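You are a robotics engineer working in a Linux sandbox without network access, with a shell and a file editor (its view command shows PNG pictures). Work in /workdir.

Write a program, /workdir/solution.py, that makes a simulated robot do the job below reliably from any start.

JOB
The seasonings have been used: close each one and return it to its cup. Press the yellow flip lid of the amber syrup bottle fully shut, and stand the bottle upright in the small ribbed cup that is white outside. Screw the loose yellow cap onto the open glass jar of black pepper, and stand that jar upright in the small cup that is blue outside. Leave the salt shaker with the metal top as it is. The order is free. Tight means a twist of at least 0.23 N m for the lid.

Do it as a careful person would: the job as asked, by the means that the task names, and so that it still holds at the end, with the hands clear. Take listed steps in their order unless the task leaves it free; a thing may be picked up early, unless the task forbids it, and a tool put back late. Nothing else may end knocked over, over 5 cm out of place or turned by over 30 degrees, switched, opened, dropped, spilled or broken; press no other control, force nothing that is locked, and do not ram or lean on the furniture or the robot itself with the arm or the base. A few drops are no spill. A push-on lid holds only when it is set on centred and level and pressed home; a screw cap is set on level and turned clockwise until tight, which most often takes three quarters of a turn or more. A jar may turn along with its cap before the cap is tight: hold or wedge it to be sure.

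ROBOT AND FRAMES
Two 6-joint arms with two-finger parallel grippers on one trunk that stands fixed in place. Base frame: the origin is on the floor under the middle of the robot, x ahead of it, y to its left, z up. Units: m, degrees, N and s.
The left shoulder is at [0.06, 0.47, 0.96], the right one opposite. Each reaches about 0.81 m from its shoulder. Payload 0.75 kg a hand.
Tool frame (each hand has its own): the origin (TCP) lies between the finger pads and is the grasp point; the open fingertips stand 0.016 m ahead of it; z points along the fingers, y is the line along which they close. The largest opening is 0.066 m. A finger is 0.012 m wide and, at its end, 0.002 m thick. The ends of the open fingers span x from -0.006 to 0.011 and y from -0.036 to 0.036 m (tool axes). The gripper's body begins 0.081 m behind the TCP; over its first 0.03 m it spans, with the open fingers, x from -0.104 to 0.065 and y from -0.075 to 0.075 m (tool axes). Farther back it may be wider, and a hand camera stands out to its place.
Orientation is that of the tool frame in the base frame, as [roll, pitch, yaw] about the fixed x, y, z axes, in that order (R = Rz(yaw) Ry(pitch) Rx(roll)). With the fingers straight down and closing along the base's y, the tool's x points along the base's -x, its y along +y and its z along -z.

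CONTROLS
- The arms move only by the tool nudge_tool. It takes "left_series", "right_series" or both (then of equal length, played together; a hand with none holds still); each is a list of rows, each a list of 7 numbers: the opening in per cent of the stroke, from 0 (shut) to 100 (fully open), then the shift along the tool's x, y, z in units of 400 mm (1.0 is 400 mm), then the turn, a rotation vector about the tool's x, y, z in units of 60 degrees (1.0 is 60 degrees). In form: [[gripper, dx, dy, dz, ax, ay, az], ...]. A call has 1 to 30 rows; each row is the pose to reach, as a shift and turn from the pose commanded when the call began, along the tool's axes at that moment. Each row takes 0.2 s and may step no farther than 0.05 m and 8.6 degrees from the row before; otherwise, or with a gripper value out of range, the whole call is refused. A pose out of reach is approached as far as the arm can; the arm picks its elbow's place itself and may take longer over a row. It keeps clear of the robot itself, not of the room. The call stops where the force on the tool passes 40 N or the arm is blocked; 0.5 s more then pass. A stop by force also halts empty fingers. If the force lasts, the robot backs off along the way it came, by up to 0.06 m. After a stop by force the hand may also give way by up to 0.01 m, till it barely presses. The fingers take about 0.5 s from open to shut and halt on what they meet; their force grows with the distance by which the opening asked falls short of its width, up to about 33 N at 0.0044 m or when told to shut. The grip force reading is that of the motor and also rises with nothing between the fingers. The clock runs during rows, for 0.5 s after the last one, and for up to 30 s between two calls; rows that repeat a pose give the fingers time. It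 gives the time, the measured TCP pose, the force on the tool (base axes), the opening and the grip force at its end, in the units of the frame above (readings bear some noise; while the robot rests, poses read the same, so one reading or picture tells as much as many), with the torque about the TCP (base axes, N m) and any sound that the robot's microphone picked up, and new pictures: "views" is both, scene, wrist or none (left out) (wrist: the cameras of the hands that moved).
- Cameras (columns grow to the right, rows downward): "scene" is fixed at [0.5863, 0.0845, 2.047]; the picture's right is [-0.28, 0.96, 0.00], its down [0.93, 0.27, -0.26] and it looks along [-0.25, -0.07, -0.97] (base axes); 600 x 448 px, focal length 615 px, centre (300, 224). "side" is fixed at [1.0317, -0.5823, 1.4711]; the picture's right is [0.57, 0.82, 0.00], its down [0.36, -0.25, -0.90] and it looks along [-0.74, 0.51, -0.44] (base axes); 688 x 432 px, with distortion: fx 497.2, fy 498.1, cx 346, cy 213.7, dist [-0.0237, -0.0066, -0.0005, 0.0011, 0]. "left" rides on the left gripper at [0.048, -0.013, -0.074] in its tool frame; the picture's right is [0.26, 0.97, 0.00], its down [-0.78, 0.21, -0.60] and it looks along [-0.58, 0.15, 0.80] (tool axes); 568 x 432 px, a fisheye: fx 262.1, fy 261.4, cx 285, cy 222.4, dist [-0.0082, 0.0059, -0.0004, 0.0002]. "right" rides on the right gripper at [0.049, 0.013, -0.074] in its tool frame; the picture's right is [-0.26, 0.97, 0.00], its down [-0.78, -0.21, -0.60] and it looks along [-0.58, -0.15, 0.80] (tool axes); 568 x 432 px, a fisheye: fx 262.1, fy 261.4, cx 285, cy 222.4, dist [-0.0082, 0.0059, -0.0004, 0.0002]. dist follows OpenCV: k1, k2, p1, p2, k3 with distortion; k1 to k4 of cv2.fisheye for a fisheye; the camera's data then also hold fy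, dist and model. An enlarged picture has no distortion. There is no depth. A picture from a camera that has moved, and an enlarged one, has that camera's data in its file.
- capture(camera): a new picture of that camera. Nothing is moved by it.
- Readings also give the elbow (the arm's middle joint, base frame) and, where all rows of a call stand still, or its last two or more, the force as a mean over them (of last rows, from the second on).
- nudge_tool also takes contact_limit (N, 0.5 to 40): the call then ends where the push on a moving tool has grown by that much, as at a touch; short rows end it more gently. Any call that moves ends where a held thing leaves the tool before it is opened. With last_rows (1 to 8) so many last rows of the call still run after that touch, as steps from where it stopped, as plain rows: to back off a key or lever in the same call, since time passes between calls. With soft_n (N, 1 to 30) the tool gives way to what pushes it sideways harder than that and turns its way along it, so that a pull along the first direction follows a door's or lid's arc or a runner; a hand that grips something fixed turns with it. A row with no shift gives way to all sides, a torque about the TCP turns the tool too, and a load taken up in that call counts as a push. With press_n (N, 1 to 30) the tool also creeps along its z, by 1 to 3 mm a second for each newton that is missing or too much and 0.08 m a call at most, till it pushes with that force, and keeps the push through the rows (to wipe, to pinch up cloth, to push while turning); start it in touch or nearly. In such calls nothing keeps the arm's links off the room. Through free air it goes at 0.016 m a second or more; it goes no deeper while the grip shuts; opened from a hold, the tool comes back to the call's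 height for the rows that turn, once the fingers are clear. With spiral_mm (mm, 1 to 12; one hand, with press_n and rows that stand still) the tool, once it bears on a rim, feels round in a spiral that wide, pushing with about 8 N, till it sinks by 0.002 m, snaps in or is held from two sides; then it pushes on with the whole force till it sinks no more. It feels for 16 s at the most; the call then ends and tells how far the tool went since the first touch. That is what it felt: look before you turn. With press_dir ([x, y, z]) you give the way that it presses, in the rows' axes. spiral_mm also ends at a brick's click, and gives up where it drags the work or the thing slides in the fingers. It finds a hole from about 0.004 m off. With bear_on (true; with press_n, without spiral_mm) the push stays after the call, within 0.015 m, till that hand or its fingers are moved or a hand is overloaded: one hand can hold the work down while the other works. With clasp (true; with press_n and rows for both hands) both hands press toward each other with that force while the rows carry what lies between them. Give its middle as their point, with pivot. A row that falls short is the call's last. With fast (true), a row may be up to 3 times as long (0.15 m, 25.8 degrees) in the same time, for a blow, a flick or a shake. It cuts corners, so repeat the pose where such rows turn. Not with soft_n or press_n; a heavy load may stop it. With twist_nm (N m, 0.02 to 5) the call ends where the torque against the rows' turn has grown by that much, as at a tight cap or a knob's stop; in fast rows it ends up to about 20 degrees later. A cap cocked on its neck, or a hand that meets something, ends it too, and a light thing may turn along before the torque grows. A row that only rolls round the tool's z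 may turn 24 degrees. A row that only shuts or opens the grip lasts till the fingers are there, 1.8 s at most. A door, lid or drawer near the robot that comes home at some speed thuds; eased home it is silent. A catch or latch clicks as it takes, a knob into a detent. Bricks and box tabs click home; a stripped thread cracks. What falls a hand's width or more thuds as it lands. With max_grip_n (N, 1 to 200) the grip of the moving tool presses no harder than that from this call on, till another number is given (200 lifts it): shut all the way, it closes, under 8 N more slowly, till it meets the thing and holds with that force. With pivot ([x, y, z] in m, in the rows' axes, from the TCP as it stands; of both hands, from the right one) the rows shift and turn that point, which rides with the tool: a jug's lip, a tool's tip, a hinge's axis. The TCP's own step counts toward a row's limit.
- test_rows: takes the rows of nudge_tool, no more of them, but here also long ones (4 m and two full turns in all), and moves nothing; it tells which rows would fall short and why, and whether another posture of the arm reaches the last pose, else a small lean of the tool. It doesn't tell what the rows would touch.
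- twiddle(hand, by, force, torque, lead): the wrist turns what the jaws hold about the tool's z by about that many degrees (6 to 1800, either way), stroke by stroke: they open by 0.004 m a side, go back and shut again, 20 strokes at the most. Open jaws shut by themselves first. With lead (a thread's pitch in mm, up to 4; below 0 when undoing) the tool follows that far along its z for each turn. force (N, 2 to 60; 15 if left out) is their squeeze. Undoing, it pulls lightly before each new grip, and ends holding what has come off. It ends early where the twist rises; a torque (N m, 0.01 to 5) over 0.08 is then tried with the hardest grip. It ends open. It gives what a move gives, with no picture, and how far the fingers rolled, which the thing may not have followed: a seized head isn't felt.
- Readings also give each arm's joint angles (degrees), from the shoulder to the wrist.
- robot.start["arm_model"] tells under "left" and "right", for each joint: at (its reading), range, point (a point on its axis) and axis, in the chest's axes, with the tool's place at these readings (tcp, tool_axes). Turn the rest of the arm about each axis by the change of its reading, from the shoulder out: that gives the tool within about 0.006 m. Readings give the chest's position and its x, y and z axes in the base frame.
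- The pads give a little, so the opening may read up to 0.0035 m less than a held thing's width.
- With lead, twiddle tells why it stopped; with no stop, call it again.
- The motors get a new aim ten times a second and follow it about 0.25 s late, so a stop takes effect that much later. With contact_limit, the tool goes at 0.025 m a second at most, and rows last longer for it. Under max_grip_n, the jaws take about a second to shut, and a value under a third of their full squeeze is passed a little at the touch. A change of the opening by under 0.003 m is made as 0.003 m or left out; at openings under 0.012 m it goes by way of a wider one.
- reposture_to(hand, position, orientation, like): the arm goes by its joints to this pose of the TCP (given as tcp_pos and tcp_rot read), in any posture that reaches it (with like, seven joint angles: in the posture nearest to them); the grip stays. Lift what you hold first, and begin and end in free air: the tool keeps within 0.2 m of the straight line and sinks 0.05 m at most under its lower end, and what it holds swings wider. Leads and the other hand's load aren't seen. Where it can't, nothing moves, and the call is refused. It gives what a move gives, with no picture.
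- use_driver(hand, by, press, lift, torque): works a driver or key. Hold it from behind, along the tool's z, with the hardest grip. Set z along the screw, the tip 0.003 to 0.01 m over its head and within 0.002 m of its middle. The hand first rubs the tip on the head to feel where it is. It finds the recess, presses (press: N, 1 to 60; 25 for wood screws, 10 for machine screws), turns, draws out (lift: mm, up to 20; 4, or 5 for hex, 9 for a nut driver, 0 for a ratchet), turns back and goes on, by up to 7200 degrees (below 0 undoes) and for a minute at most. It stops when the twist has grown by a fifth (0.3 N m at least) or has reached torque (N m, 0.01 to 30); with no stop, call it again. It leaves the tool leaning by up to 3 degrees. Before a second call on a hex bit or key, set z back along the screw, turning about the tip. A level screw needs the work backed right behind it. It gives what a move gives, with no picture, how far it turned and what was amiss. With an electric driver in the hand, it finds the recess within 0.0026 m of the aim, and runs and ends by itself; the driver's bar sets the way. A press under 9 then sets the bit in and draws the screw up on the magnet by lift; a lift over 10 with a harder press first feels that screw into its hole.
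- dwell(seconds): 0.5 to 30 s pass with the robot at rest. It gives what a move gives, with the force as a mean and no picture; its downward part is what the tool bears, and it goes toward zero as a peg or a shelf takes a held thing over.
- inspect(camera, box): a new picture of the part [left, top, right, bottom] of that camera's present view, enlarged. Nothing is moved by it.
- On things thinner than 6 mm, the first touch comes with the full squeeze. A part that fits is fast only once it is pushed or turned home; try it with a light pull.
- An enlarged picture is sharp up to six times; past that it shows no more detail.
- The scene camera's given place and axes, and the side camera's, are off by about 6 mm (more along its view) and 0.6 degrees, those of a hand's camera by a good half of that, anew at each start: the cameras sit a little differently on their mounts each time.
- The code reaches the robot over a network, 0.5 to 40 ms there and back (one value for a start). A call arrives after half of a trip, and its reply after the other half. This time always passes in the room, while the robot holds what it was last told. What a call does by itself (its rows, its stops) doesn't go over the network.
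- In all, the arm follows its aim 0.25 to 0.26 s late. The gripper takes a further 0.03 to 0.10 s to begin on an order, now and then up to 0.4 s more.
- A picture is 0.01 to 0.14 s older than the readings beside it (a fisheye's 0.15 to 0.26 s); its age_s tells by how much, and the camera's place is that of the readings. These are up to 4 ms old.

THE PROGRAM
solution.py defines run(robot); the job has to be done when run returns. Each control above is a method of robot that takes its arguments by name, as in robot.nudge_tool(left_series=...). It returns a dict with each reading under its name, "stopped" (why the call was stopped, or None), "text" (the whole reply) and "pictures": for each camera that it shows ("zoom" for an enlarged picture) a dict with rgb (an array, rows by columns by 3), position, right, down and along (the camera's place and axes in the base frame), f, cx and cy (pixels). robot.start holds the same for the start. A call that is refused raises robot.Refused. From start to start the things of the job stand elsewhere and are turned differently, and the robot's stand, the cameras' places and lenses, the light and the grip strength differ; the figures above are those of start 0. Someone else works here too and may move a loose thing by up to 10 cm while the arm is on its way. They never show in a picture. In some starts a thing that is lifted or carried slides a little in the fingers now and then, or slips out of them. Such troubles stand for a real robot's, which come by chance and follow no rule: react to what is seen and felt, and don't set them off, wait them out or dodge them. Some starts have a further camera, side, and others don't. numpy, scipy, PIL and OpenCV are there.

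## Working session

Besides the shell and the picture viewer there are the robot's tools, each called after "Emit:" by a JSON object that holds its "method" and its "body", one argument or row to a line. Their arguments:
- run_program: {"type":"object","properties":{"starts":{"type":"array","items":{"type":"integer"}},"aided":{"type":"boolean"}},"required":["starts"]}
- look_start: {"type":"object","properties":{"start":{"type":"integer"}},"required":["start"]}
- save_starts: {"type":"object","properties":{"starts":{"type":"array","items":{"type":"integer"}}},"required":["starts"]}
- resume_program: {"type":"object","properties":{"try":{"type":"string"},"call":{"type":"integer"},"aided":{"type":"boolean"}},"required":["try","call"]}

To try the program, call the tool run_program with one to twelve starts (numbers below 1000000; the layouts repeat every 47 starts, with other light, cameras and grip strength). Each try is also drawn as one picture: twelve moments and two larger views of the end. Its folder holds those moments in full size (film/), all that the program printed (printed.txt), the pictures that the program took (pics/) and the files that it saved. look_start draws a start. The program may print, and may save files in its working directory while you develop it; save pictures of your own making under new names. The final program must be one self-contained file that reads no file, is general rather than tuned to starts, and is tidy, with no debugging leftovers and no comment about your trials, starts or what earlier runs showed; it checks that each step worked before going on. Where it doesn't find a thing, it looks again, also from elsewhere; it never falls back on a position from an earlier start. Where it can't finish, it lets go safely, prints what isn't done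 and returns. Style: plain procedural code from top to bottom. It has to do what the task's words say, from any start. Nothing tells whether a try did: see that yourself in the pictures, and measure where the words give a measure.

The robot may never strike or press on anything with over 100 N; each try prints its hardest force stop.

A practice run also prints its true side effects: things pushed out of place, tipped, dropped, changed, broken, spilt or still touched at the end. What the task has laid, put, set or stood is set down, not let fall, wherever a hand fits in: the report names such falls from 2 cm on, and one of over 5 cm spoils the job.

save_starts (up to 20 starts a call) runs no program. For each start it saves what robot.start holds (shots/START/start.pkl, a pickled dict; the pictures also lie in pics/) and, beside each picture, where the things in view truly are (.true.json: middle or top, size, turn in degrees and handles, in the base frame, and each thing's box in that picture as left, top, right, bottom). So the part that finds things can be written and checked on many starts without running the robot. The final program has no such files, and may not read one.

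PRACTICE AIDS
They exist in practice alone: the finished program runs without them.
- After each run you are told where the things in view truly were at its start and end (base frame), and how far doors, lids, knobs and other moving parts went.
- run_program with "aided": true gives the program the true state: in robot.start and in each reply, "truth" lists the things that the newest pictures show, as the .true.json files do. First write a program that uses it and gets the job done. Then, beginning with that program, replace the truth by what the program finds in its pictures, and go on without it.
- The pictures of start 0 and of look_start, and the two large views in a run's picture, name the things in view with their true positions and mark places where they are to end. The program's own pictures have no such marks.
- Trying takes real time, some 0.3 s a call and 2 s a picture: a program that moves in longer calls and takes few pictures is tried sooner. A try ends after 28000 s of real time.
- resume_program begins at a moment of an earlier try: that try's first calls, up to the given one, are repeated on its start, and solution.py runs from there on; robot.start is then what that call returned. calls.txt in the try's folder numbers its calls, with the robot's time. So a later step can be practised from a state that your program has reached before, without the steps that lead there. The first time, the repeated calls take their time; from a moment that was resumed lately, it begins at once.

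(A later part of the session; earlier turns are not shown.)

```bash
cd /workdir; cat src/b_vision.py
```

```text
# ---------------------------------------------------------------- pictures

def camera_frame(picture):
    axes = np.c_[picture['right'], picture['down'], picture['along']]
    return frame(picture['position'], Rotation.from_matrix(axes).as_matrix())


def camera_pose(view, x):
    name = view['camera']
    given = pose_of(name, x, view['arms']) @ twist(x[BLOCK['shot']]) @ world['mount'][name] if name in SIDE else view['frame']
    return given @ twist(x[BLOCK[name]])


def pixels(view, points):
    """Where points given in the camera's axes fall in the picture."""
    k = view.get('dist')
    if view.get('model') == 'fisheye':
        off = np.hypot(points[..., 0], points[..., 1]) + 1e-9
        angle = np.arctan2(off, points[..., 2])
        square = np.minimum(angle * angle, 3)
        scale = angle * (1 + square * (k[0] + square * (k[1] + square * (k[2] + square * k[3])))) / off
        u, v = points[..., 0] * scale, points[..., 1] * scale
    else:
        depth = np.maximum(points[..., 2], 1e-3)
        u, v = points[..., 0] / depth, points[..., 1] / depth
        if k is not None:
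            square = np.minimum(u * u + v * v, 2)
            scale = 1 + square * (k[0] + square * (k[1] + square * k[4]))
            u, v = (u * scale + 2 * k[2] * u * v + k[3] * (square + 2 * u * u),
                    v * scale + 2 * k[3] * u * v + k[2] * (square + 2 * v * v))
    return np.stack([view['cx'] + view['f'] * u, view['cy'] + view.get('fy', view['f']) * v], -1)


def make_view(camera, picture):
    """A picture with its edges, its colours and the arms' state when it was taken."""
    view = dict(picture, camera=camera, frame=camera_frame(picture), arms={hand: arm_state(hand) for hand in SIDE})
    if camera in SIDE and picture.get('model') == 'fisheye':
        view['arms'][camera] = (view['frame'] @ inverse(world['mount'][camera]), *view['arms'][camera][1:])
    image = cv2.GaussianBlur(picture['rgb'].astype(np.float32) / 255, (0, 0), 0.7)
    grey = image[::4, ::4].reshape(-1, 3)
    grey = grey[grey.min(1) >= 0.75 * grey.max(1)]
    white = np.median(grey[grey.sum(1) >= np.percentile(grey.sum(1), 75)], axis=0) + 1e-3
    image = np.clip(image / white * 0.85, 0, 1).astype(np.float32)
    lab = cv2.cvtColor(image, cv2.COLOR_RGB2Lab) * np.float32([0.8, 1.2, 1.2])
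    view['slopes'] = cv2.Sobel(lab, cv2.CV_32F, 1, 0) / 8, cv2.Sobel(lab, cv2.CV_32F, 0, 1) / 8
    xx, xy, yy = (np.einsum('ijk,ijk->ij', view['slopes'][a], view['slopes'][b]) for a, b in ((0, 0), (0, 1), (1, 1)))
    strength = np.sqrt(np.hypot(xx - yy, 2 * xy))
    strength = strength ** 2 / (strength ** 2 + 1.0 ** 2)
    direction = np.arctan2(2 * xy, xx - yy)
    layers = [strength * ramp(np.cos(direction - k * np.pi / 8), 0.6, 0.95) for k in range(16)]
    view['edges'] = np.stack([cv2.GaussianBlur(layer.astype(np.float32), (0, 0), 0.8) for layer in layers])
    hue, saturation, value = cv2.split(cv2.cvtColor(image, cv2.COLOR_RGB2HSV))
    strong = ramp(saturation, 0.2, 0.45) * ramp(value, 0.15, 0.3) * ramp(hue, 75, 65)
    view['amber'], view['yellow'] = strong * ramp(hue, 18, 26), strong * ramp(hue, 35, 41)
    view['blue'] = cv2.dilate(ramp(abs(hue - 222), 35, 22) * ramp(saturation, 0.1, 0.28) * ramp(value, 0.1, 0.2), np.ones((3, 3)))
    view['dark'] = ramp(value, 0.6, 0.35) * (1 - view['blue'] * ramp(saturation, 0.3, 0.5))
    view['pale'] = ramp(value, 0.15, 0.3) * ramp(saturation, 0.35, 0.2) * (1 - view['blue'])
    view['white'] = view['pale'] * ramp(value, 0.3, 0.5)
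    view['rim'] = np.ones(value.shape, bool)
    rows, columns = np.indices(value.shape)
    inner = (slice(3, -3), slice(3, -3))
    view['rim'][inner] = (np.hypot(columns - view['cx'], rows - view['cy']) > 1.1 * view['f'])[inner] & (view.get('model') == 'fisheye')
    return view


def sample(image, places, *layer):
    column = np.clip(np.rint(places[..., 0]).astype(np.int32), 0, image.shape[-1] - 1)
    row = np.clip(np.rint(places[..., 1]).astype(np.int32), 0, image.shape[-2] - 1)
    return image[(*layer, row, column)]


def outline(view, points, count=None):
    """Points spread along the outline of a convex solid that is given in the camera's axes."""
    axis = unit(points.mean(0))
    across = unit(np.cross(axis, (0.6, 0.8, 0.01)))
    flat = points @ np.c_[across, np.cross(axis, across)] / np.maximum(points @ axis, 1e-3)[:, None]
    hull = cv2.convexHull(np.float32(flat * 1000), returnPoints=False)[:, 0]
    hull = np.r_[hull, hull[0]]
    length = np.r_[0, np.cumsum(np.linalg.norm(np.diff(flat[hull], axis=0), axis=1))]
    count = count or int(np.clip(length[-1] * view['f'] / 3, 24, 120))
    stops = (np.arange(count) + 0.5) * length[-1] / count
    return np.stack([np.interp(stops, length, points[hull, i]) for i in range(3)], 1)


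def normals_of(places):
    along = unit(np.roll(places, -1, 0) - np.roll(places, 1, 0))
    normals = np.c_[along[:, 1], -along[:, 0]]
    return normals * np.sign(np.sum(normals * (places - places.mean(0))))


def cover(view, depth, points, margin):
    """Enter a solid, given in the camera's axes, into a map of the nearest distances."""
    if unit(points)[:, 2].max() > 0.3 and unit(points.mean(0))[2] > 0:
        mask = np.zeros(depth.shape, np.uint8)
        border = np.int32(np.clip(np.rint(pixels(view, outline(view, points, 60))), -9999, 9999))
        cv2.fillPoly(mask, [border], 1)
        cv2.polylines(mask, [border], True, 1, margin)
        np.minimum(depth, np.linalg.norm(points.mean(0)) - 0.01, out=depth, where=mask > 0)


def robot_depth(view, x):
    """How far from the camera the robot hides what lies behind it, pixel by pixel."""
    depth = np.where(view['rim'], 0, 9).astype(np.float32)
    to_camera = inverse(camera_pose(view, x))
    for hand, (_, joints, opening) in view['arms'].items():
        tool = to_camera @ pose_of(hand, x, view['arms'])
        for sign in (1, -1):
            for sections in (FINGER, FINGER_ROOT):
                cover(view, depth, apply(tool, finger(sign, opening, sections)), 7)
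        if hand != view['camera']:
            centres, radii = arm_balls(hand, joints + x[BLOCK[hand + ' joints']], opening)
            centres = apply(to_camera, centres)
            for centre, place, radius in list(zip(centres, pixels(view, centres), radii))[10:]:
                distance = np.linalg.norm(centre)
                if centre[2] > 0.3 * distance:
                    mask = cv2.circle(np.zeros(depth.shape, np.uint8), np.int32(place), int(view['f'] * radius / distance + 3), 1, -1)
                    np.minimum(depth, distance - radius, out=depth, where=mask > 0)
    return depth


def hiding(view, x, name):
    """The nearest distances of all that may hide this thing, or this hand's fingers."""
    depth = np.where(view['rim'], 0, 9).astype(np.float32) if name in SIDE else view['robot'].copy()
    for other in world['things']:
        if other != name:
            for points in solids_of(view, x, other)[:1 if name == 'cap' and other in lineage(name) else None]:
                cover(view, depth, points, 3)
    return depth


# ---------------------------------------------------------------- matching outlines

def relative(view, x, name):
    return inverse(camera_pose(view, x)) @ pose_of(name, x, view['arms'])


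def solids_of(view, x, name):
    pose = relative(view, x, name)
    return [apply(pose, points) for points in PARTS[name]]


def sensitivity(view, x, name):
    """How a thing shifts and turns in the camera's axes with each number of the state."""
    blocks = {view['camera'], 'shot'}
    for link in lineage(name) + [view['camera']] * (view['camera'] in SIDE):
        blocks |= {link + ' joints', link + ' foot'} if link in SIDE else {link}
    undo = inverse(relative(view, x, name))
    change = np.zeros((6, len(x)))
    for block in blocks:
        for i in range(BLOCK[block].start, BLOCK[block].stop):
            moved = x.copy()
            moved[i] += 1e-6
            step = relative(view, moved, name) @ undo
            change[:, i] = np.r_[step[:3, 3], step[2, 1], step[0, 2], step[1, 0]] / 1e-6
    return change


def solid_marks(view, solids, count=None):
    """The outline points of solids that the others leave free, with their normals in the picture and their weights."""
    borders = [outline(view, points, count) for points in solids]
    places = [pixels(view, border) for border in borders]
    whole = [i for i, points in enumerate(solids) if len(points) != 40]
    marks = []
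    for i, (border, place) in enumerate(zip(borders, places)):
        keep = np.ones(len(border), bool)
        for j in whole:
            if j != i and i in whole and np.linalg.norm(solids[j].mean(0)) < np.linalg.norm(solids[i].mean(0)) + 0.01:
                polygon = np.float32(places[j])
                keep &= np.array([cv2.pointPolygonTest(polygon, point, True) < -1.5 for point in place.tolist()])
        spacing = np.linalg.norm(place - np.roll(place, 1, 0), axis=1)
        marks.append((border[keep], normals_of(place)[keep], np.clip(spacing[keep] / 3, 1, 1 if count else 4)))
    return [np.concatenate(column) for column in zip(*marks)]


def marks_of(view, x, name):
    """The marks of a thing, or of the tips of a hand's fingers."""
    if name in PARTS:
        return solid_marks(view, solids_of(view, x, name))
    pose = relative(view, x, name)
    marks = solid_marks(view, [apply(pose, finger(sign, view['arms'][name][2], FINGER)) for sign in (1, -1)], 160)
    keep = apply(inverse(pose), marks[0])[:, 2] > -0.008
    return [column[keep] for column in marks]


def pixel_slopes(view, points):
    """How points move in the picture as they shift and turn in the camera's axes: N x 2 x 6."""
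    here = pixels(view, points)
    steps = [points + 1e-6 * axis for axis in np.eye(3)] + [points + 1e-6 * np.cross(axis, points) for axis in np.eye(3)]
    return np.stack([(pixels(view, step) - here) / 1e-6 for step in steps], 2)


def match(view, looks, pose, marks, depth, slopes, steps):
    """For each step along the slopes: how well the picture shows the marks there, and the share that is in sight."""
    points, normals, weights = marks
    distances = np.linalg.norm(points, axis=1)
    moves = (np.float32(steps) @ np.float32(slopes.reshape(-1, steps.shape[1]).T)).reshape(len(steps), -1, 2)
    moved = np.float32(pixels(view, points)) + moves
    seen = (sample(depth, moved) > distances) & (points[:, 2] > 0.1 * distances)
    layer = np.rint(np.arctan2(normals[:, 1], normals[:, 0]) * 16 / np.pi).astype(int) % 16
    score = (sample(view['edges'], moved, layer) * seen) @ weights / (seen @ weights + 1e-9) * ramp(seen.mean(1), 0, 0.4)
    for colour, probes, low, high in looks:
        probes = apply(pose, probes)
        moved = np.float32(pixels(view, probes)) + moves.mean(1, keepdims=True)
        free = sample(depth, moved) > np.linalg.norm(probes, axis=1)
        score = score * ramp(((sample(view[colour], moved) * free).sum(1) + (low + high) / 2) / (free.sum(1) + 1), low, high)
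    return score, seen.mean(1)


def search(view, name, x, covariance, coloured=True):
    """Seek a thing as far off as the filter allows: its score, its share in sight, and the filter with it found."""
    marks = marks_of(view, x, name)
    depth = hiding(view, x, name)
    if len(marks[0]) < 12 or unit(marks[0])[:, 2].mean() < 0.35:
        return 0, 0, x, covariance
    change = sensitivity(view, x, name)
    values, vectors = np.linalg.eigh(covariance)
    root = vectors * np.sqrt(np.maximum(values, 0))
    slopes = pixel_slopes(view, marks[0])
    across = np.einsum('na,nak->nk', marks[1], slopes) @ change @ root / np.sqrt(len(slopes))
    sizes, modes = np.linalg.svd(across, full_matrices=False)[1:]
    modes = root @ modes[:4].T
    slopes = slopes @ change @ modes
    looks, pose = LOOKS[name] if coloured else (), relative(view, x, name)
    in_sight = match(view, looks, pose, marks, depth, slopes, np.zeros((1, 4)))[1][0]
    if in_sight < 0.25:
        return 0, in_sight, x, covariance
    centre, spans = np.zeros(4), np.minimum(3.5 * sizes[:4], 80)
    for limits in ((40, 40, 1, 0), (5, 5, 5, 2), (2, 2, 2, 2)):
        counts = np.minimum(np.ceil(spans / 1.0 - 0.3), limits).astype(int)
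        pitch = spans / np.maximum(counts, 1) * (counts > 0)
        steps = centre + np.stack(np.meshgrid(*[np.arange(-n, n + 1) for n in counts]), -1).reshape(-1, 4) * pitch / sizes[:4]
        scores, shares = match(view, looks, pose, marks, depth, slopes, steps)
        best = np.argmax(scores * np.exp(-0.012 * np.sum(steps ** 2, 1)))
        centre = steps[best]
        spans = np.where(counts > 0, pitch * np.where(counts > 2, 2.0, 1.0), spans)
    known = sizes[:4] ** 2 / (sizes[:4] ** 2 + 0.7 ** 2)
    return scores[best], min(in_sight, shares[best]), x + modes @ centre, covariance - modes * known @ modes.T


def edge_offsets(view, places, normals):
    """The strength of edges across the outline at small offsets from it, peaks only."""
    offsets = np.arange(-4, 4.01, 0.25)
    probe = np.float32(places[:, None] + offsets[:, None] * normals[:, None])
    u, v = (cv2.remap(slope, probe[..., 0], probe[..., 1], cv2.INTER_CUBIC) for slope in view['slopes'])
    nu, nv = normals[:, 0, None, None], normals[:, 1, None, None]
    strength = np.maximum(np.linalg.norm(u * nu + v * nv, axis=2) - np.linalg.norm(u * nv - v * nu, axis=2), 0)
    strength[:, 1:-1] *= (strength[:, 1:-1] >= strength[:, :-2]) & (strength[:, 1:-1] > strength[:, 2:])
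    strength[:, [0, -1]] = 0
    return offsets, strength ** 2 / (strength ** 2 + 1.5 ** 2) * strength ** 0.3


def refine(view, names, x):
    """Update the filter with the outlines of these things, beginning at the state x."""
    changes = {name: sensitivity(view, x, name) for name in names}
    depths = {name: hiding(view, x, name) for name in names}
    for width in (1.8, 1.3, 1.0, 0.8, 0.8):
        information, pull = np.zeros_like(world['P']), np.zeros_like(x)
        for name in names:
            points, normals, _ = marks_of(view, x, name)
            places, distances = pixels(view, points), np.linalg.norm(points, axis=1)
            scale = view['f'] / distances.mean() / 1000
            offsets, strength = edge_offsets(view, places, normals)
            strength *= np.exp(-0.5 * (offsets / (width * max(1, 0.5 * scale))) ** 2) * (sample(depths[name], places) > distances)[:, None]
            total = strength.sum(1)
            blur = np.hypot(3 if name in CLEAR and view['camera'] == 'scene' else 0.4, ROUGHNESS.get(name, 0.1) * scale)
            weights = np.diag(total / (total + 0.3) * 24 / len(points) / (1.5 * blur) ** 2)
            angles = np.arctan2(normals[:, 1], normals[:, 0])
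            shared = blur * np.c_[0.8 * np.ones(len(points)), 0.5 * normals, 0.7 * np.cos(2 * angles), 0.7 * np.sin(2 * angles)]
            weighted = weights @ shared
            weights -= weighted @ np.linalg.solve(np.eye(5) + shared.T @ weighted, weighted.T)
            rows = np.einsum('na,nak->nk', normals, pixel_slopes(view, points)) @ changes[name]
            information += rows.T @ weights @ rows
            pull += rows.T @ weights @ ((strength @ offsets) / (total + 1e-9))
        covariance = np.linalg.solve(np.eye(len(x)) + world['P'] @ information, world['P'])
        x = world['x'] + covariance @ (pull + information @ (x - world['x']))
    world['x'], world['P'] = x, (covariance + covariance.T) / 2


def scan(view, name, solids, depth, spot, span, *looks):
    """The best score and pose of solids that stand on the bare counter near a spot."""
    to_camera = inverse(camera_pose(view, world['x']))
    middle = apply(to_camera @ spot, solids[0].mean(0))
    if unit(middle)[2] < 0.45 or not 0.09 < np.linalg.norm(middle) < 0.003 * view['f'] or sample(view['rim'], pixels(view, middle)):
        return 0, spot
    marks = solid_marks(view, [apply(to_camera @ spot, points) for points in solids], 36)
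    slopes = pixel_slopes(view, marks[0])[:, :, :3] @ to_camera[:3, :2]
    counts = np.minimum(np.ceil(span * np.linalg.norm(slopes.mean(0), axis=0) / 1.3), 12).astype(int)
    steps = np.stack(np.meshgrid(*[np.linspace(-span, span, 2 * n + 1) for n in counts]), -1).reshape(-1, 2)
    ground = ('white', rings((0, 1000 * BULK[name][0][0] + 10))[::3], 0.15, 0.35)
    scores, shares = match(view, [*LOOKS[name], *looks, ground], to_camera @ spot, marks, depth, slopes, steps)
    scores *= ramp(shares, 0.3, 0.7)
    return scores.max(), shifted(spot, (*steps[scores.argmax()], 0))


def candidates(view, name, around):
    """The likeliest poses of a thing on the counter, all over it or around a place."""
    depth = hiding(view, world['x'], name)
    spots = [frame((x, y, COUNTER)) for x in np.arange(0.26, 0.75, 0.04) for y in np.arange(-0.68, 0.7, 0.04)
             if around is None or np.hypot(x - around[0], y - around[1]) < 0.15]
    shapes = [[points @ turn(2, yaw) for points in PARTS[name]] for yaw in np.arange(3 if name == 'bottle' else 1) * 60 * DEG]
    hits = sorted((scan(view, name, solids, depth, spot, 0.02) for spot in spots for solids in shapes), key=lambda hit: -hit[0])
    taken = [(place_of(other)[:2], 0.75 * (BULK[name][0][0] + BULK[other][0][0])) for other in world['things']
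             if other in BULK and name not in lineage(other) and other not in view['missed']]
    poses = []
    for score, pose in hits:
        if score > 0.4 * CONVINCING[name] and len(poses) < 2 and all(np.linalg.norm(pose[:2, 3] - place) > gap for place, gap in taken):
            taken.append((pose[:2, 3], 0.03))
            if name == 'bottle':
                turned = [pose @ frame(rotation=turn(2, yaw)) for yaw in np.arange(18) * 10 * DEG]
                pose = max((scan(view, name, PARTS[name], depth, spot, 0.008) for spot in turned), key=lambda hit: hit[0])[1]
            poses.append(pose)
    return poses


def heel_of(name):
    """The point of its bottom edge on which a fallen thing rests."""
    return np.array([0, PARTS[name][0][:, 1].min(), 0])


def fallen_candidates(view, name):
    """The likeliest poses of a closed thing that has fallen: lying on the counter, or standing or leaning in its cup."""
    heel, top, depth = heel_of(name), YELLOW_TOP[name] * UP, hiding(view, world['x'], name)
    grid = np.stack(np.meshgrid(np.arange(world['edge'], 0.74, 0.004), np.arange(-0.7, 0.7, 0.004), COUNTER - heel[1]), -1)[:, :, 0]
    points = apply(inverse(camera_pose(view, world['x'])), grid)
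    places = pixels(view, points)
    shown = cv2.blur(sample(view['yellow'], places) * (sample(depth, places) > np.linalg.norm(points, axis=2)), (5, 5))
    for x, y, radius, _ in cylinders(None, riders(name)):
        shown[np.hypot(grid[..., 0] - x, grid[..., 1] - y) < radius + 0.005] = 0
    peaks = (shown > 0.4) & (shown == cv2.dilate(shown, np.ones((9, 9))))
    spots = [frame(point) @ frame(rotation=turn(2, yaw) @ turn(0, 90 * DEG)) @ frame(-top)
             for point in grid[peaks][np.argsort(-shown[peaks])[:12]] for yaw in np.arange(45) * 8 * DEG]
    if CUP_OF[name] in world['things']:
        floor = place_of(CUP_OF[name]) + CUP_FLOOR * UP
        for yaw in np.arange(24) * 15 * DEG:
            spots.append(frame(floor, turn(2, yaw)))
            spots += [frame(floor, turn(2, yaw)) @ frame((0, 0.038 * np.tan(lean) - 0.041, 0), turn(0, lean)) @ frame(-heel)
                      for lean in np.array([18, 30, 42, 54]) * DEG]
    solids = PARTS[name] + [PARTS['cap'][0] + SEAT * UP] * (name == 'jar')
    yellow = ('yellow', rings((0, 10))[::4] * (1, 1, 0) + top, 0.3, 0.7)
    hits = sorted((scan(view, name, solids, depth, spot, 0.016, yellow) for spot in spots), key=lambda hit: -hit[0])
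    return [pose for score, pose in hits[:3] if score > 0.4 * CONVINCING[name]]


def lid_pose(opening, facing=0):
    return frame(rotation=turn(2, facing)) @ frame(HINGE, turn(0, -opening))


def vote(name, score, share):
    """How far a match speaks for or against a pose."""
    return (score - CONVINCING[name] - 0.05) * ramp(share, 0.45, 0.85)


def find_lid(views, *expected):
    """Enter the lid on the side of the bottle and at the opening that these pictures bear out best."""
    poses = [*expected] + [lid_pose(opening, facing) for facing in (0, np.pi) for opening in np.arange(0, 151, 10) * DEG]
    votes = 0.2 * (np.arange(len(poses)) < len(expected))
    for view in views:
        world['things'].pop('lid', None)
        reset_block('lid', spread(0.0002, (2, 0.1, 0.1)))
        x, covariance = search(take_up(view), 'bottle', world['x'], world['P'])[2:]
        for index, pose in enumerate(poses):
            world['things']['lid'] = {'base': pose, 'parent': 'bottle'}
            votes[index] += vote('lid', *search(view, 'lid', x, covariance)[:2])
    put_thing('lid', poses[votes.argmax()], spread(0.0002, (4, 0.1, 0.1)), 'bottle')


def seat_cap():
    put_thing('cap', frame(SEAT * UP), spread((0.0005, 0.0005, 0.002), 1), 'jar')
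    world['done'].add('cap on')
    world['lost'].discard('cap')


def stand(name, pose, doubt=0.008):
    """Enter a thing as resting at about this pose, with what sits on it."""
    upward = pose[2, :3] ** 2
    put_thing(name, pose, spread(0.0002 + doubt * (1 - upward), 0.1 + 1000 * doubt * upward * (1, 1, name == 'bottle')))
    if name == 'jar' and 'cap on' in world['done'] and 'cap' not in world['things']:
        seat_cap()
    if name == 'bottle' and 'lid' in world['done'] and 'lid' not in world['things']:
        put_thing('lid', lid_pose(0), spread(0.0002, 0.1), 'bottle')


def detect(views, name, around=None):
    """Seek a thing in these pictures and enter it where they agree that it is; tell whether they do."""
    before = dict(world['things']), world['x'].copy(), world['P'].copy()
    best = 0.06, None, None
    fallen = name in world['lost'] and (name == 'bottle' or name == 'jar' and 'cap on' in world['done'])
    for pose in [pose for view in views for pose in candidates(view, name, around) + (fallen_candidates(view, name) if fallen else [])]:
        stand(name, pose)
        votes = [sum(vote(part, *search(view, part, world['x'], world['P'])[:2]) for part in riders(name) if part != 'lid')
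                 for view in views]
        if sum(votes) > best[0]:
            best = sum(votes), views[np.argmax(votes)], pose
    world['things'], world['x'], world['P'] = before
    _, view, pose = best
    if view is None:
        return False
    world['lost'].discard(name)
    stand(name, pose)
    x = search(view, 'cap' if 'cap' in riders(name) else name, world['x'], world['P'])[2]
    loosen(name, spread(0.1 * (pose[2, :3] ** 2 < 0.01), 0))
    refine(view, [part for part in riders(name) if part != 'lid'], x)
    return True


def telling(name):
    """Whether a known thing's colour shows from wherever it is seen; that of a cup or of a held jar does not."""
    return name in ('bottle', 'lid', 'cap') or name in CLEAR and not world['things'][name]['parent']


def track(view, names):
    """Seek the things one after the other; give the scores of those found, those missed, and the state."""
    x, covariance, found, missed = world['x'], world['P'], {}, []
    for name in names:
        score, share, *filtered = search(view, name, x, covariance, coloured=telling(name))
        if score > CONVINCING.get(name, 0.5):
            found[name] = score * share
            x, covariance = filtered
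        elif share > 0.6:
            missed.append(name)
    return found, missed, x


def take_up(view):
    """Make ready to match things in this picture."""
    reset_block('shot', ERRORS['shot'])
    view['robot'] = robot_depth(view, world['x'])
    return view


def allow_for_moves(view):
    """Let go of the place of a jar or cup that a picture shows much better some way off, lest other edges pass for it."""
    for name in ('jar', *CUP_OF.values()):
        if name in world['things'] and not world['things'][name]['parent']:
            covariance = world['P'].copy()
            here = search(view, name, world['x'], covariance, telling(name))[0]
            loosen(name, spread((0.02, 0.02, 0), 0))
            there, share = search(view, name, world['x'], world['P'], telling(name))[:2]
            if (there - here) * share < 0.17 or there < CONVINCING[name] + 0.15:
                world['P'] = covariance


def observe(view):
    """Update the filter with the known things in a picture; a scene picture that misses most of them tells nothing."""
    take_up(view)
    names, tries = [name for name in PARTS if name in world['things']], []
    for first in range(max(len(names), 1)):
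        tries.append(track(view, [view['camera']] * (view['camera'] in SIDE) + names[first:] + names[:first]))
        if not tries[-1][1]:
            break
    view['found'], view['missed'], x = max(tries, key=lambda result: sum(result[0].values()))
    if view['camera'] == 'scene' and len(view['missed']) >= len(view['found']):
        view['found'], view['missed'], x = {}, [], world['x']
    refine(view, list(view['found']), x)
    view['robot'] = robot_depth(view, world['x'])
    return view
```

```bash
cd /workdir; cat src/d_task.py src/e_lid.py src/g_cap.py src/h_run.py
```

```text
# ---------------------------------------------------------------- finding the things

# Places above the counter to look from, for the left hand: the tool's position, its heading and its tilt.
LOOKOUTS = [((0.37, 0.36, 1.19), -10, 20), ((0.36, 0.21, 1.19), -50, 30), ((0.34, 0.13, 1.19), -22, 27)]
FURTHER_LOOKOUTS = [((0.36, 0.54, 1.19), 5, 20), ((0.47, 0.40, 1.19), -25, 28), ((0.46, 0.24, 1.19), -35, 36),
                    ((0.38, 0.07, 1.19), -45, 40)]


def forget(name):
    """Take a thing out of the filter, so that it is sought anew; a tight cap is sought with its jar."""
    name = 'jar' if name == 'cap' and 'cap' in world['done'] else name
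    world['lost'].add(name)
    if name == 'cap':
        world['done'].discard('cap on')
    for rider in riders(name):
        del world['things'][rider]


def refit(views):
    """Fit the filter afresh to these pictures, beginning for each camera with the one that leads to the best fit."""
    for name in BULK:
        if name in world['things'] and not world['things'][name]['parent']:
            stand(name, pose_of(name))
    for name, sigma in ERRORS.items():
        reset_block(name, sigma)
    for camera in ('scene', *SIDE):
        own = [view for view in views if view['camera'] == camera]
        x, covariance, tries = world['x'], world['P'], []
        for first in range(min(len(own), 4)):
            world['x'], world['P'] = x.copy(), covariance.copy()
            fitted = [dict(observe(view)) for view in own[first:] + own[:first]]
            tries.append((sum(sum(view['found'].values()) for view in fitted), first, fitted, world['x'], world['P']))
        _, first, fitted, world['x'], world['P'] = max(tries, key=lambda result: result[0])
        for view, best in zip(own[first:] + own[:first], fitted):
            view.update(best)


def review(views):
    """Fit the filter to these pictures, and forget what most of them miss."""
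    refit(views)
    for name in reversed(BULK):
        if name in world['things'] and name not in world['done']:
            if sum(name in view['found'] for view in views) < sum(name in view['missed'] for view in views):
                forget(name)


def identify(views):
    """Find the things in these pictures, first those with a telling colour; the cap may also sit on the jar."""
    review(views)
    for name in ('bottle', 'cap', 'blue cup', 'white cup', 'jar', 'shaker'):
        known = name in world['things'] or name == 'cap' and 'cap on' in world['done']
        fresh = not known and detect([view for view in views if view['camera'] in SIDE or name == 'white cup' and view['found']], name)
        if name == 'bottle' and name in world['things'] and 'lid' not in world['done']:
            find_lid(views)
        if fresh:
            review(views)
    if 'jar' in world['things'] and 'cap' not in world['things']:
        seat_cap()
        review(views)


def look_from(lookouts):
    views = []
    for hand, side in SIDE.items():
        for position, heading, tilt in lookouts:
            travel(hand, hand_pose(np.multiply(position, (1, side, 1)), side * heading * DEG, tilt * DEG), 0.04)
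            views.append(shoot(hand))
        travel(hand, HOME)
    return views


def side_view(hand, place):
    """A picture of a place from a hand: from as near as it can come if it is free, else from where it is."""
    if riders(hand):
        return shoot(hand)
    around, options = surroundings(hand), [(20, HOME)]
    around['other'] = around['other'][0], around['other'][1] + 0.04
    for distance in np.arange(0.15, 0.8, 0.05):
        for heading in bearing(hand, place) + np.array([-30, 0, 30]) * DEG:
            pose = hand_pose((*(place - distance * turn(2, heading)[:, 0])[:2], 1.18), heading, 20 * DEG)
            options.append((strain(hand, [pose], around) + 10 * distance, pose))
    travel(hand, min(options, key=lambda option: option[0])[1])
    view = shoot(hand)
    travel(hand, HOME)
    return view


def counter_edge(views):
    """How far ahead the counter surely begins: at the straight edge that the views show, else at the nearest thing."""
    nearest = min((place_of(name)[0] - BULK[name][0][0] for name in BULK if name in world['things']), default=0.5)
    ahead = np.arange(0.23, max(nearest, 0.23) + 0.01, 0.002)
    lines = np.stack(np.meshgrid(ahead, np.arange(-0.6, 0.6, 0.01), COUNTER, indexing='ij'), -1)[:, :, 0]
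    total = weight = 0
    for view in views:
        points = apply(inverse(camera_pose(view, world['x'])), lines)
        places, distances = pixels(view, points), np.linalg.norm(points, axis=2)
        along = np.gradient(places, axis=1)
        layer = np.rint(np.arctan2(along[..., 0], -along[..., 1]) * 16 / np.pi).astype(int) % 16
        seen = (sample(view['robot'], places) > distances) & (points[..., 2] > 0.3 * distances)
        scores = (sample(view['edges'], places, layer) * seen).sum(1) / np.maximum(seen.sum(1), 1)
        shown = ramp(seen.sum(1), 10, 30)
        total, weight = total + maximum_filter1d(scores, 5) * shown, weight + shown
    scores = total / np.maximum(weight, 1.5)
    return ahead[scores > 0.85 * scores.max()].max() if scores.max() > 0.4 else nearest


def survey():
    """Look the counter over with all cameras, and again from elsewhere if a thing is not found."""
    for hand in SIDE:
        travel(hand, HOME)
    for name in sorted(world['lost']):
        forget(name)
    scene = observe(shoot('scene'))
    for name in ('bottle', 'cap', 'blue cup'):
        if name not in world['things'] and not world['done']:
            detect([scene], name)
    views = [scene]
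    for lookouts in (LOOKOUTS, FURTHER_LOOKOUTS):
        views += look_from(lookouts)
        identify(views)
        if all(name in world['things'] for name in BULK):
            break
    world['edge'] = counter_edge(views)


def check_place(name, planned):
    if np.linalg.norm(place_of(name) - planned[:3, 3]) > 0.015:
        raise Trouble(f'the {name} has moved')


def confirm(camera, name, planned):
    """Make sure in a new picture that a thing is still about where the plan has it."""
    if not set(riders(name)) & set(look(camera)):
        world['lost'].add(name)
        raise Trouble(f'the {name} is not where it was')
    world['lost'].discard(name)
    check_place(name, planned)


def draw_near(hand, pose, name, gap=0.025):
    """Go to a pose next to a thing, with a look before the last stretch in case something has been moved."""
    planned = pose_of(name)
    travel(hand, pose, gap, share=0.7)
    look('scene')
    look(hand)
    check_place(name, planned)
    travel(hand, pose, gap)


def least_cost(options):
    return min((option[0] for option in options), default=np.inf)


def cheapest(options, complaint):
    cost, *choice = min(options, key=lambda option: option[0], default=(np.inf,))
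    if cost == np.inf:
        raise Trouble(complaint)
    return choice


# ---------------------------------------------------------------- the flip lid

def lid_at(opening):
    """The pose of the lid if it were swung to this opening."""
    return pose_of('lid') @ frame(rotation=turn(0, np.arctan2(-pose_of('lid')[2, 1], pose_of('lid')[2, 2]) - opening))


def lid_stroke(rotation):
    """Poses in which the shut fingers push the lid down, and how far the fingertip has to stand off it."""
    edges = finger(1, 0, FINGER)
    edges = np.vstack([np.linspace(edges[i], edges[j], 24) for i, j in ((1, 9), (3, 11), (0, 4), (2, 6))])
    edges = np.r_[edges, edges * (1, -1, 1)] @ rotation.T
    tip = rotation @ (0.006, 0, 0.0168)
    poses, worst = [], 0
    for opening in np.linspace(lean_of('lid') + 12 * DEG, 0, 13):
        lid = lid_at(opening)
        position = apply(lid, (0, -0.027, 0.0095)) - tip
        x, y, z = apply(inverse(lid), edges + position).T
        off = np.max(0.0095 - z[np.hypot(x, y + 0.0195) < 0.021])
        poses.append(frame(position + off * lid[:3, 2], rotation))
        worst = max(worst, off)
    return poses, worst


def shutting():
    """The ways of shutting the lid: their cost, the hand and its rotation."""
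    options = []
    for hand in SIDE:
        around = dict(surroundings(hand, ('bottle', 'lid'), alone=True), opening=0)
        for tilt in range(10, 81, 10):
            for swing in range(-60, 61, 20):
                rotation = hand_pose(UP, bearing(hand, place_of('bottle')) + swing * DEG, tilt * DEG)[:3, :3]
                poses, off = lid_stroke(rotation)
                cost = strain(hand, [shifted(poses[0], 0.035 * UP), *poses[::4], shifted(poses[-1], -0.02 * UP)], around)
                options.append((cost + off / 0.01 + tilt / 60 + abs(swing) / 60, hand, rotation))
    return options


def measure_lid(hand, *expected):
    """How far the lid stands open in a new picture."""
    del world['things']['lid']
    view = shoot(hand)
    seen = look(hand, view)
    find_lid([view], *expected)
    if not {'bottle', 'lid'} & {*seen, *observe(view)['found']}:
        raise Trouble('the bottle is not where it was')
    return lean_of('lid')


def shut_lid():
    need('bottle')
    if least_cost(shutting()) == np.inf:
        move_to('bottle', free_places('bottle', 0.05)[:20])
    hand, rotation = cheapest(shutting(), 'neither hand reaches the lid')
    planned, opening = pose_of('lid'), lean_of('lid')
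    draw_near(hand, shifted(lid_stroke(rotation)[0][0], 0.035 * UP), 'bottle', 0.015)
    if abs(measure_lid(hand, inverse(pose_of('bottle')) @ planned) - opening) > 20 * DEG or apart(place_of('lid'), planned[:3, 3]) > 0.015:
        raise Trouble('the lid is not as it was')
    planned = pose_of('bottle')
    set_grip(hand, 0)
    settle(hand, shifted(lid_stroke(rotation)[0][0], 0.02 * UP), 0.003)
    confirm(hand, 'bottle', planned)
    poses = lid_stroke(rotation)[0]
    settle(hand, poses[0], 0.003)
    heard = glide(hand, *poses[1:], step=0.004)
    for force in (8, 14, 20):
        heard += press(hand, force, 8)['text']
        if 'click' in heard:
            break
    settle(hand, shifted(poses[-1], 0.025 * UP), 0.008)
    set_grip(hand, STROKE)
    loosen('bottle', spread((0.002, 0.002, 0), (0, 0, 2)))
    if 'click' in heard:
        shut = measure_lid(hand, lid_pose(0)) < 8 * DEG
    else:
        shut = measure_lid(hand) < 4 * DEG and opening < 8 * DEG
    if not shut:
        raise Trouble('the lid has not shut')
    put_thing('lid', lid_pose(0), spread(0.0002, 0.1), 'bottle')


# ---------------------------------------------------------------- the screw cap

# One hand holds the jar from the side while the other turns the cap from above, a stroke at a time.
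HOLD_TILT, SWEEP = 80 * DEG, 120 * DEG
SNUG, TIGHT = 0.2, 0.42


def holding(hand, place):
    """The cost and heading of the best way to hold the jar at a place."""
    return stance(hand, 'jar', place, HOLD_TILT, 0, room_for(hand, 'jar', 'cap'))


def turning(hand, place, held_from):
    """The cost and first heading of the best stroke on which the hand's camera stays off the holding hand."""
    around, options = room_for(hand, 'jar', 'cap'), []
    for heading in held_from + np.arange(-10, 131, 20) * DEG:
        poses = [grip_pose('cap', place + SEAT * UP, heading - back, 0) for back in np.linspace(0, SWEEP, 5)]
        cost = strain(hand, [backed(poses[0], GRIPS['cap'][2])] + poses, around)
        options.append((cost + abs(wrap(heading - SWEEP / 2 - bearing(hand, place))) / 2, heading))
    return min(options)


def capping(hand, start, place):
    """The ways for a hand to carry the cap from its start onto the jar, if that stood at this place."""
    options = []
    for tilt in np.arange(0, 41, 10) * DEG:
        cost, heading = stance(hand, 'cap', start, tilt, LOW, room_for(hand, 'cap'))
        if cost < np.inf:
            cost += stance(hand, 'cap', place + SEAT * UP, tilt, 0.045, room_for(hand, 'cap', 'jar'))[0]
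            options.append((cost + 3 * tilt, hand, tilt, heading))
    return options


def work_cost(hand, place):
    """How ill a place for the jar suits, if this hand is to turn the cap."""
    if apart(place, shoulder(hand)) > 0.56:
        return np.inf
    cost, held_from = holding(OTHER[hand], place)
    if cost < np.inf:
        cost += turning(hand, place, held_from)[0]
    if cost < np.inf and 'cap on' not in world['done']:
        cost += min(least_cost(capping(hand, place_of('cap'), place)), 6)
    return cost


def place_jar():
    """See to it that the jar stands where both hands can work on it; give the hand that is to turn the cap."""
    need('jar', 'cap')
    staying = min(work_cost(hand, place_of('jar')) for hand in SIDE)
    places = free_places('jar', 0.035)
    costs = [min(work_cost(hand, place) for hand in SIDE) if abs(place[1]) < 0.3 else np.inf for place in places]
    move_to('jar', [places[index] for index in np.argsort(costs)[:8] if costs[index] + 1.5 < staying])
    return cheapest([(work_cost(hand, place_of('jar')), hand) for hand in SIDE], 'there is no room to cap the jar')[0]


def hold_jar(hand):
    if world['things']['jar']['parent'] != hand:
        heading, = cheapest([holding(hand, place_of('jar'))], f'the {hand} hand cannot hold the jar')
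        grasp(hand, 'jar', heading, HOLD_TILT)


def cap_on_jar():
    """Where the cap is as seen from the jar's foot."""
    return (inverse(pose_of('jar')) @ pose_of('cap'))[:3, 3]


def cap_is_down():
    """Whether the cap has gone over the neck, where the thread holds it."""
    return 'jar' in world['things'] and cap_on_jar()[2] < SEAT + 0.006 and np.linalg.norm(cap_on_jar()[:2]) < 0.006


def put_cap_on():
    hand = place_jar()
    holder = OTHER[hand]
    direct = least_cost(capping(hand, place_of('cap'), place_of('jar')))
    move_to('cap', (place for place in free_places('cap', 0.04)[:200 * (direct > 6)]
                    if least_cost(capping(hand, place, place_of('jar'))) < 4))
    pick('cap', capping(hand, place_of('cap'), place_of('jar')))
    approach(hand, 'cap', place_of('jar') + (SEAT + 0.045) * UP)
    heading = hover(hand, 'cap', place_of('jar') + SEAT * UP, 0.045, 'jar')
    check_hold(hand, 'cap')
    hold_jar(holder)
    for _ in range(3):
        for height, within in ((0.02, 0.004), (0.01, 0.002), (0.005, 0.001)):
            settle(hand, standing_pose(hand, 'cap', apply(pose_of('jar'), (RIM + height) * UP), heading), within)
            check_hold(hand, 'cap')
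            look(holder)
        glide(hand, standing_pose(hand, 'cap', apply(pose_of('jar'), (RIM - 0.004) * UP), heading), step=0.002)
        press(hand, 3)
        for options in ({}, {'spiral_mm': 3}):
            if cap_on_jar()[2] > SEAT + 0.003:
                press(hand, 4, **options)
        check_hold(hand, 'cap')
        look(holder)
        if cap_is_down():
            seat_cap()
            back_off(hand, 'cap')
            confirm(holder, 'cap', pose_of('cap'))
            return
    raise Trouble('the cap does not go onto the jar')


def tighten(hand):
    """Wind the gripped cap on by small steps; tell whether the twist got well past tight."""
    for _ in range(20):
        twist_now = nudge(hand, [np.array([0, 0, 0, 0, 0, 2.5 * DEG])] * 3)[hand + '_moment'][2]
        if twist_now > TIGHT:
            return True
    return False


def screw_cap():
    """Turn the cap clockwise, stroke by stroke, until it is snug, and then tighten it."""
    holder = world['things']['jar']['parent'] or OTHER[place_jar()]
    hand = OTHER[holder]
    hold_jar(holder)
    held_from = np.arctan2(pose_of(holder)[1, 2], pose_of(holder)[0, 2])
    heading, = cheapest([turning(hand, place_of('jar'), held_from)], f'the {hand} hand cannot turn the cap')
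    reach_round(hand, 'cap', heading, 0)
    wound, snug, tight = true_joints(hand)[5], False, False
    for _ in range(12):
        clamp(hand, 'cap')
        tight = snug and tighten(hand)
        if tight:
            break
        if not snug:
            reply = press(hand, 3, 20, SWEEP, twist_nm=SNUG)
        snug = not snug and ('torque' in (reply['stopped'] or '') or reply[hand + '_moment'][2] > SNUG)
        set_grip(hand, AJAR)
        joints = true_joints(hand)
        play(hand, joint_steps(joints, np.r_[joints[:5], wound], 0.03))
        confirm(hand, 'cap', pose_of('cap'))
        settle(hand, grip_pose('cap', place_of('cap'), heading, 0), 0.002)
    back_off(hand, 'cap')
    loosen('cap', spread((0, 0, 0.002), 2))
    confirm(holder, 'cap', pose_of('cap'))
    if not tight:
        raise Trouble('the cap does not get tight')
    travel(hand, HOME)
    release(holder, 'jar', COUNTER)
    confirm(holder, 'jar', pose_of('jar'))
    travel(holder, HOME)


# ---------------------------------------------------------------- the job

def park(hand, name, at_once):
    """Stand a held thing at the nearest free place; if it is low already, or has to go at once, right where it is."""
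    if not holds(hand):
        release(hand, name, COUNTER)
    elif name == 'cap' and place_of(name)[2] > COUNTER + SEAT / 2 and cap_is_down():
        seat_cap()
    elif at_once or place_of(name)[2] < COUNTER + CUP_FLOOR + 0.004:
        sink(hand, name, COUNTER)
        release(hand, name, COUNTER)
    else:
        if clearance(hand, true_joints(hand), surroundings(hand)) < 0.01:
            settle(hand, shifted(pose_of(hand), 0.04 * UP), 0.005)
        study_hold(hand, name)
        set_down(hand, name, nearest_place(hand, name))


def free_hands():
    """Put down whatever is held and withdraw both arms: an empty one first, the one with the jar last."""
    for hand in sorted(SIDE, key=lambda hand: bool(riders(hand)) + ('jar' in riders(hand))):
        for at_once in (False, False, True):
            for name in [name for name, thing in world['things'].items() if thing['parent'] == hand]:
                try:
                    park(hand, name, at_once)
                except Trouble as trouble:
                    print(f'Putting down: {trouble}')
        if riders(hand):
            raise Trouble(f'the {hand} hand cannot put its load down')
        set_grip(hand, STROKE)
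        if clearance(hand, true_joints(hand), surroundings(hand)) < 0.01:
            back_off(hand, 'cap')
        travel(hand, HOME)


# Each step with its name, what it does and what it has to follow.
STEPS = [('lid', shut_lid, None),
         ('bottle', lambda: stow('bottle'), 'lid'),
         ('cap on', put_cap_on, None),
         ('cap', screw_cap, 'cap on'),
         ('jar', lambda: stow('jar'), 'cap')]
UNDONE = {'lid': "the bottle's lid is not shut", 'bottle': 'the bottle is not in the white cup',
          'cap': "the jar's cap is not tight", 'jar': 'the jar is not in the blue cup'}


def run(robot):
    begin(robot)
    failures, ready = {name: 0 for name, _, _ in STEPS}, False
    while True:
        open_steps = [(name, step) for name, step, after in STEPS
                      if name not in world['done'] and failures[name] < 4 and (after is None or after in world['done'])]
        if not open_steps:
            break
        name, step = open_steps[0]
        try:
            if not ready:
                free_hands()
                survey()
                ready = True
            else:
                step()
                world['done'].add(name)
                world['done'] -= {thing for thing in world['done'] & set(CUP_OF) if not in_cup(thing)}
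        except (Trouble, robot.Refused) as trouble:
            print(f'Starting afresh: {trouble}')
            failures[name] += 1
            ready = False
    try:
        free_hands()
    except (Trouble, robot.Refused) as trouble:
        print(f'Cannot withdraw: {trouble}')
    for name, complaint in UNDONE.items():
        if name not in world['done']:
            print(f'Not done: {complaint}')
```

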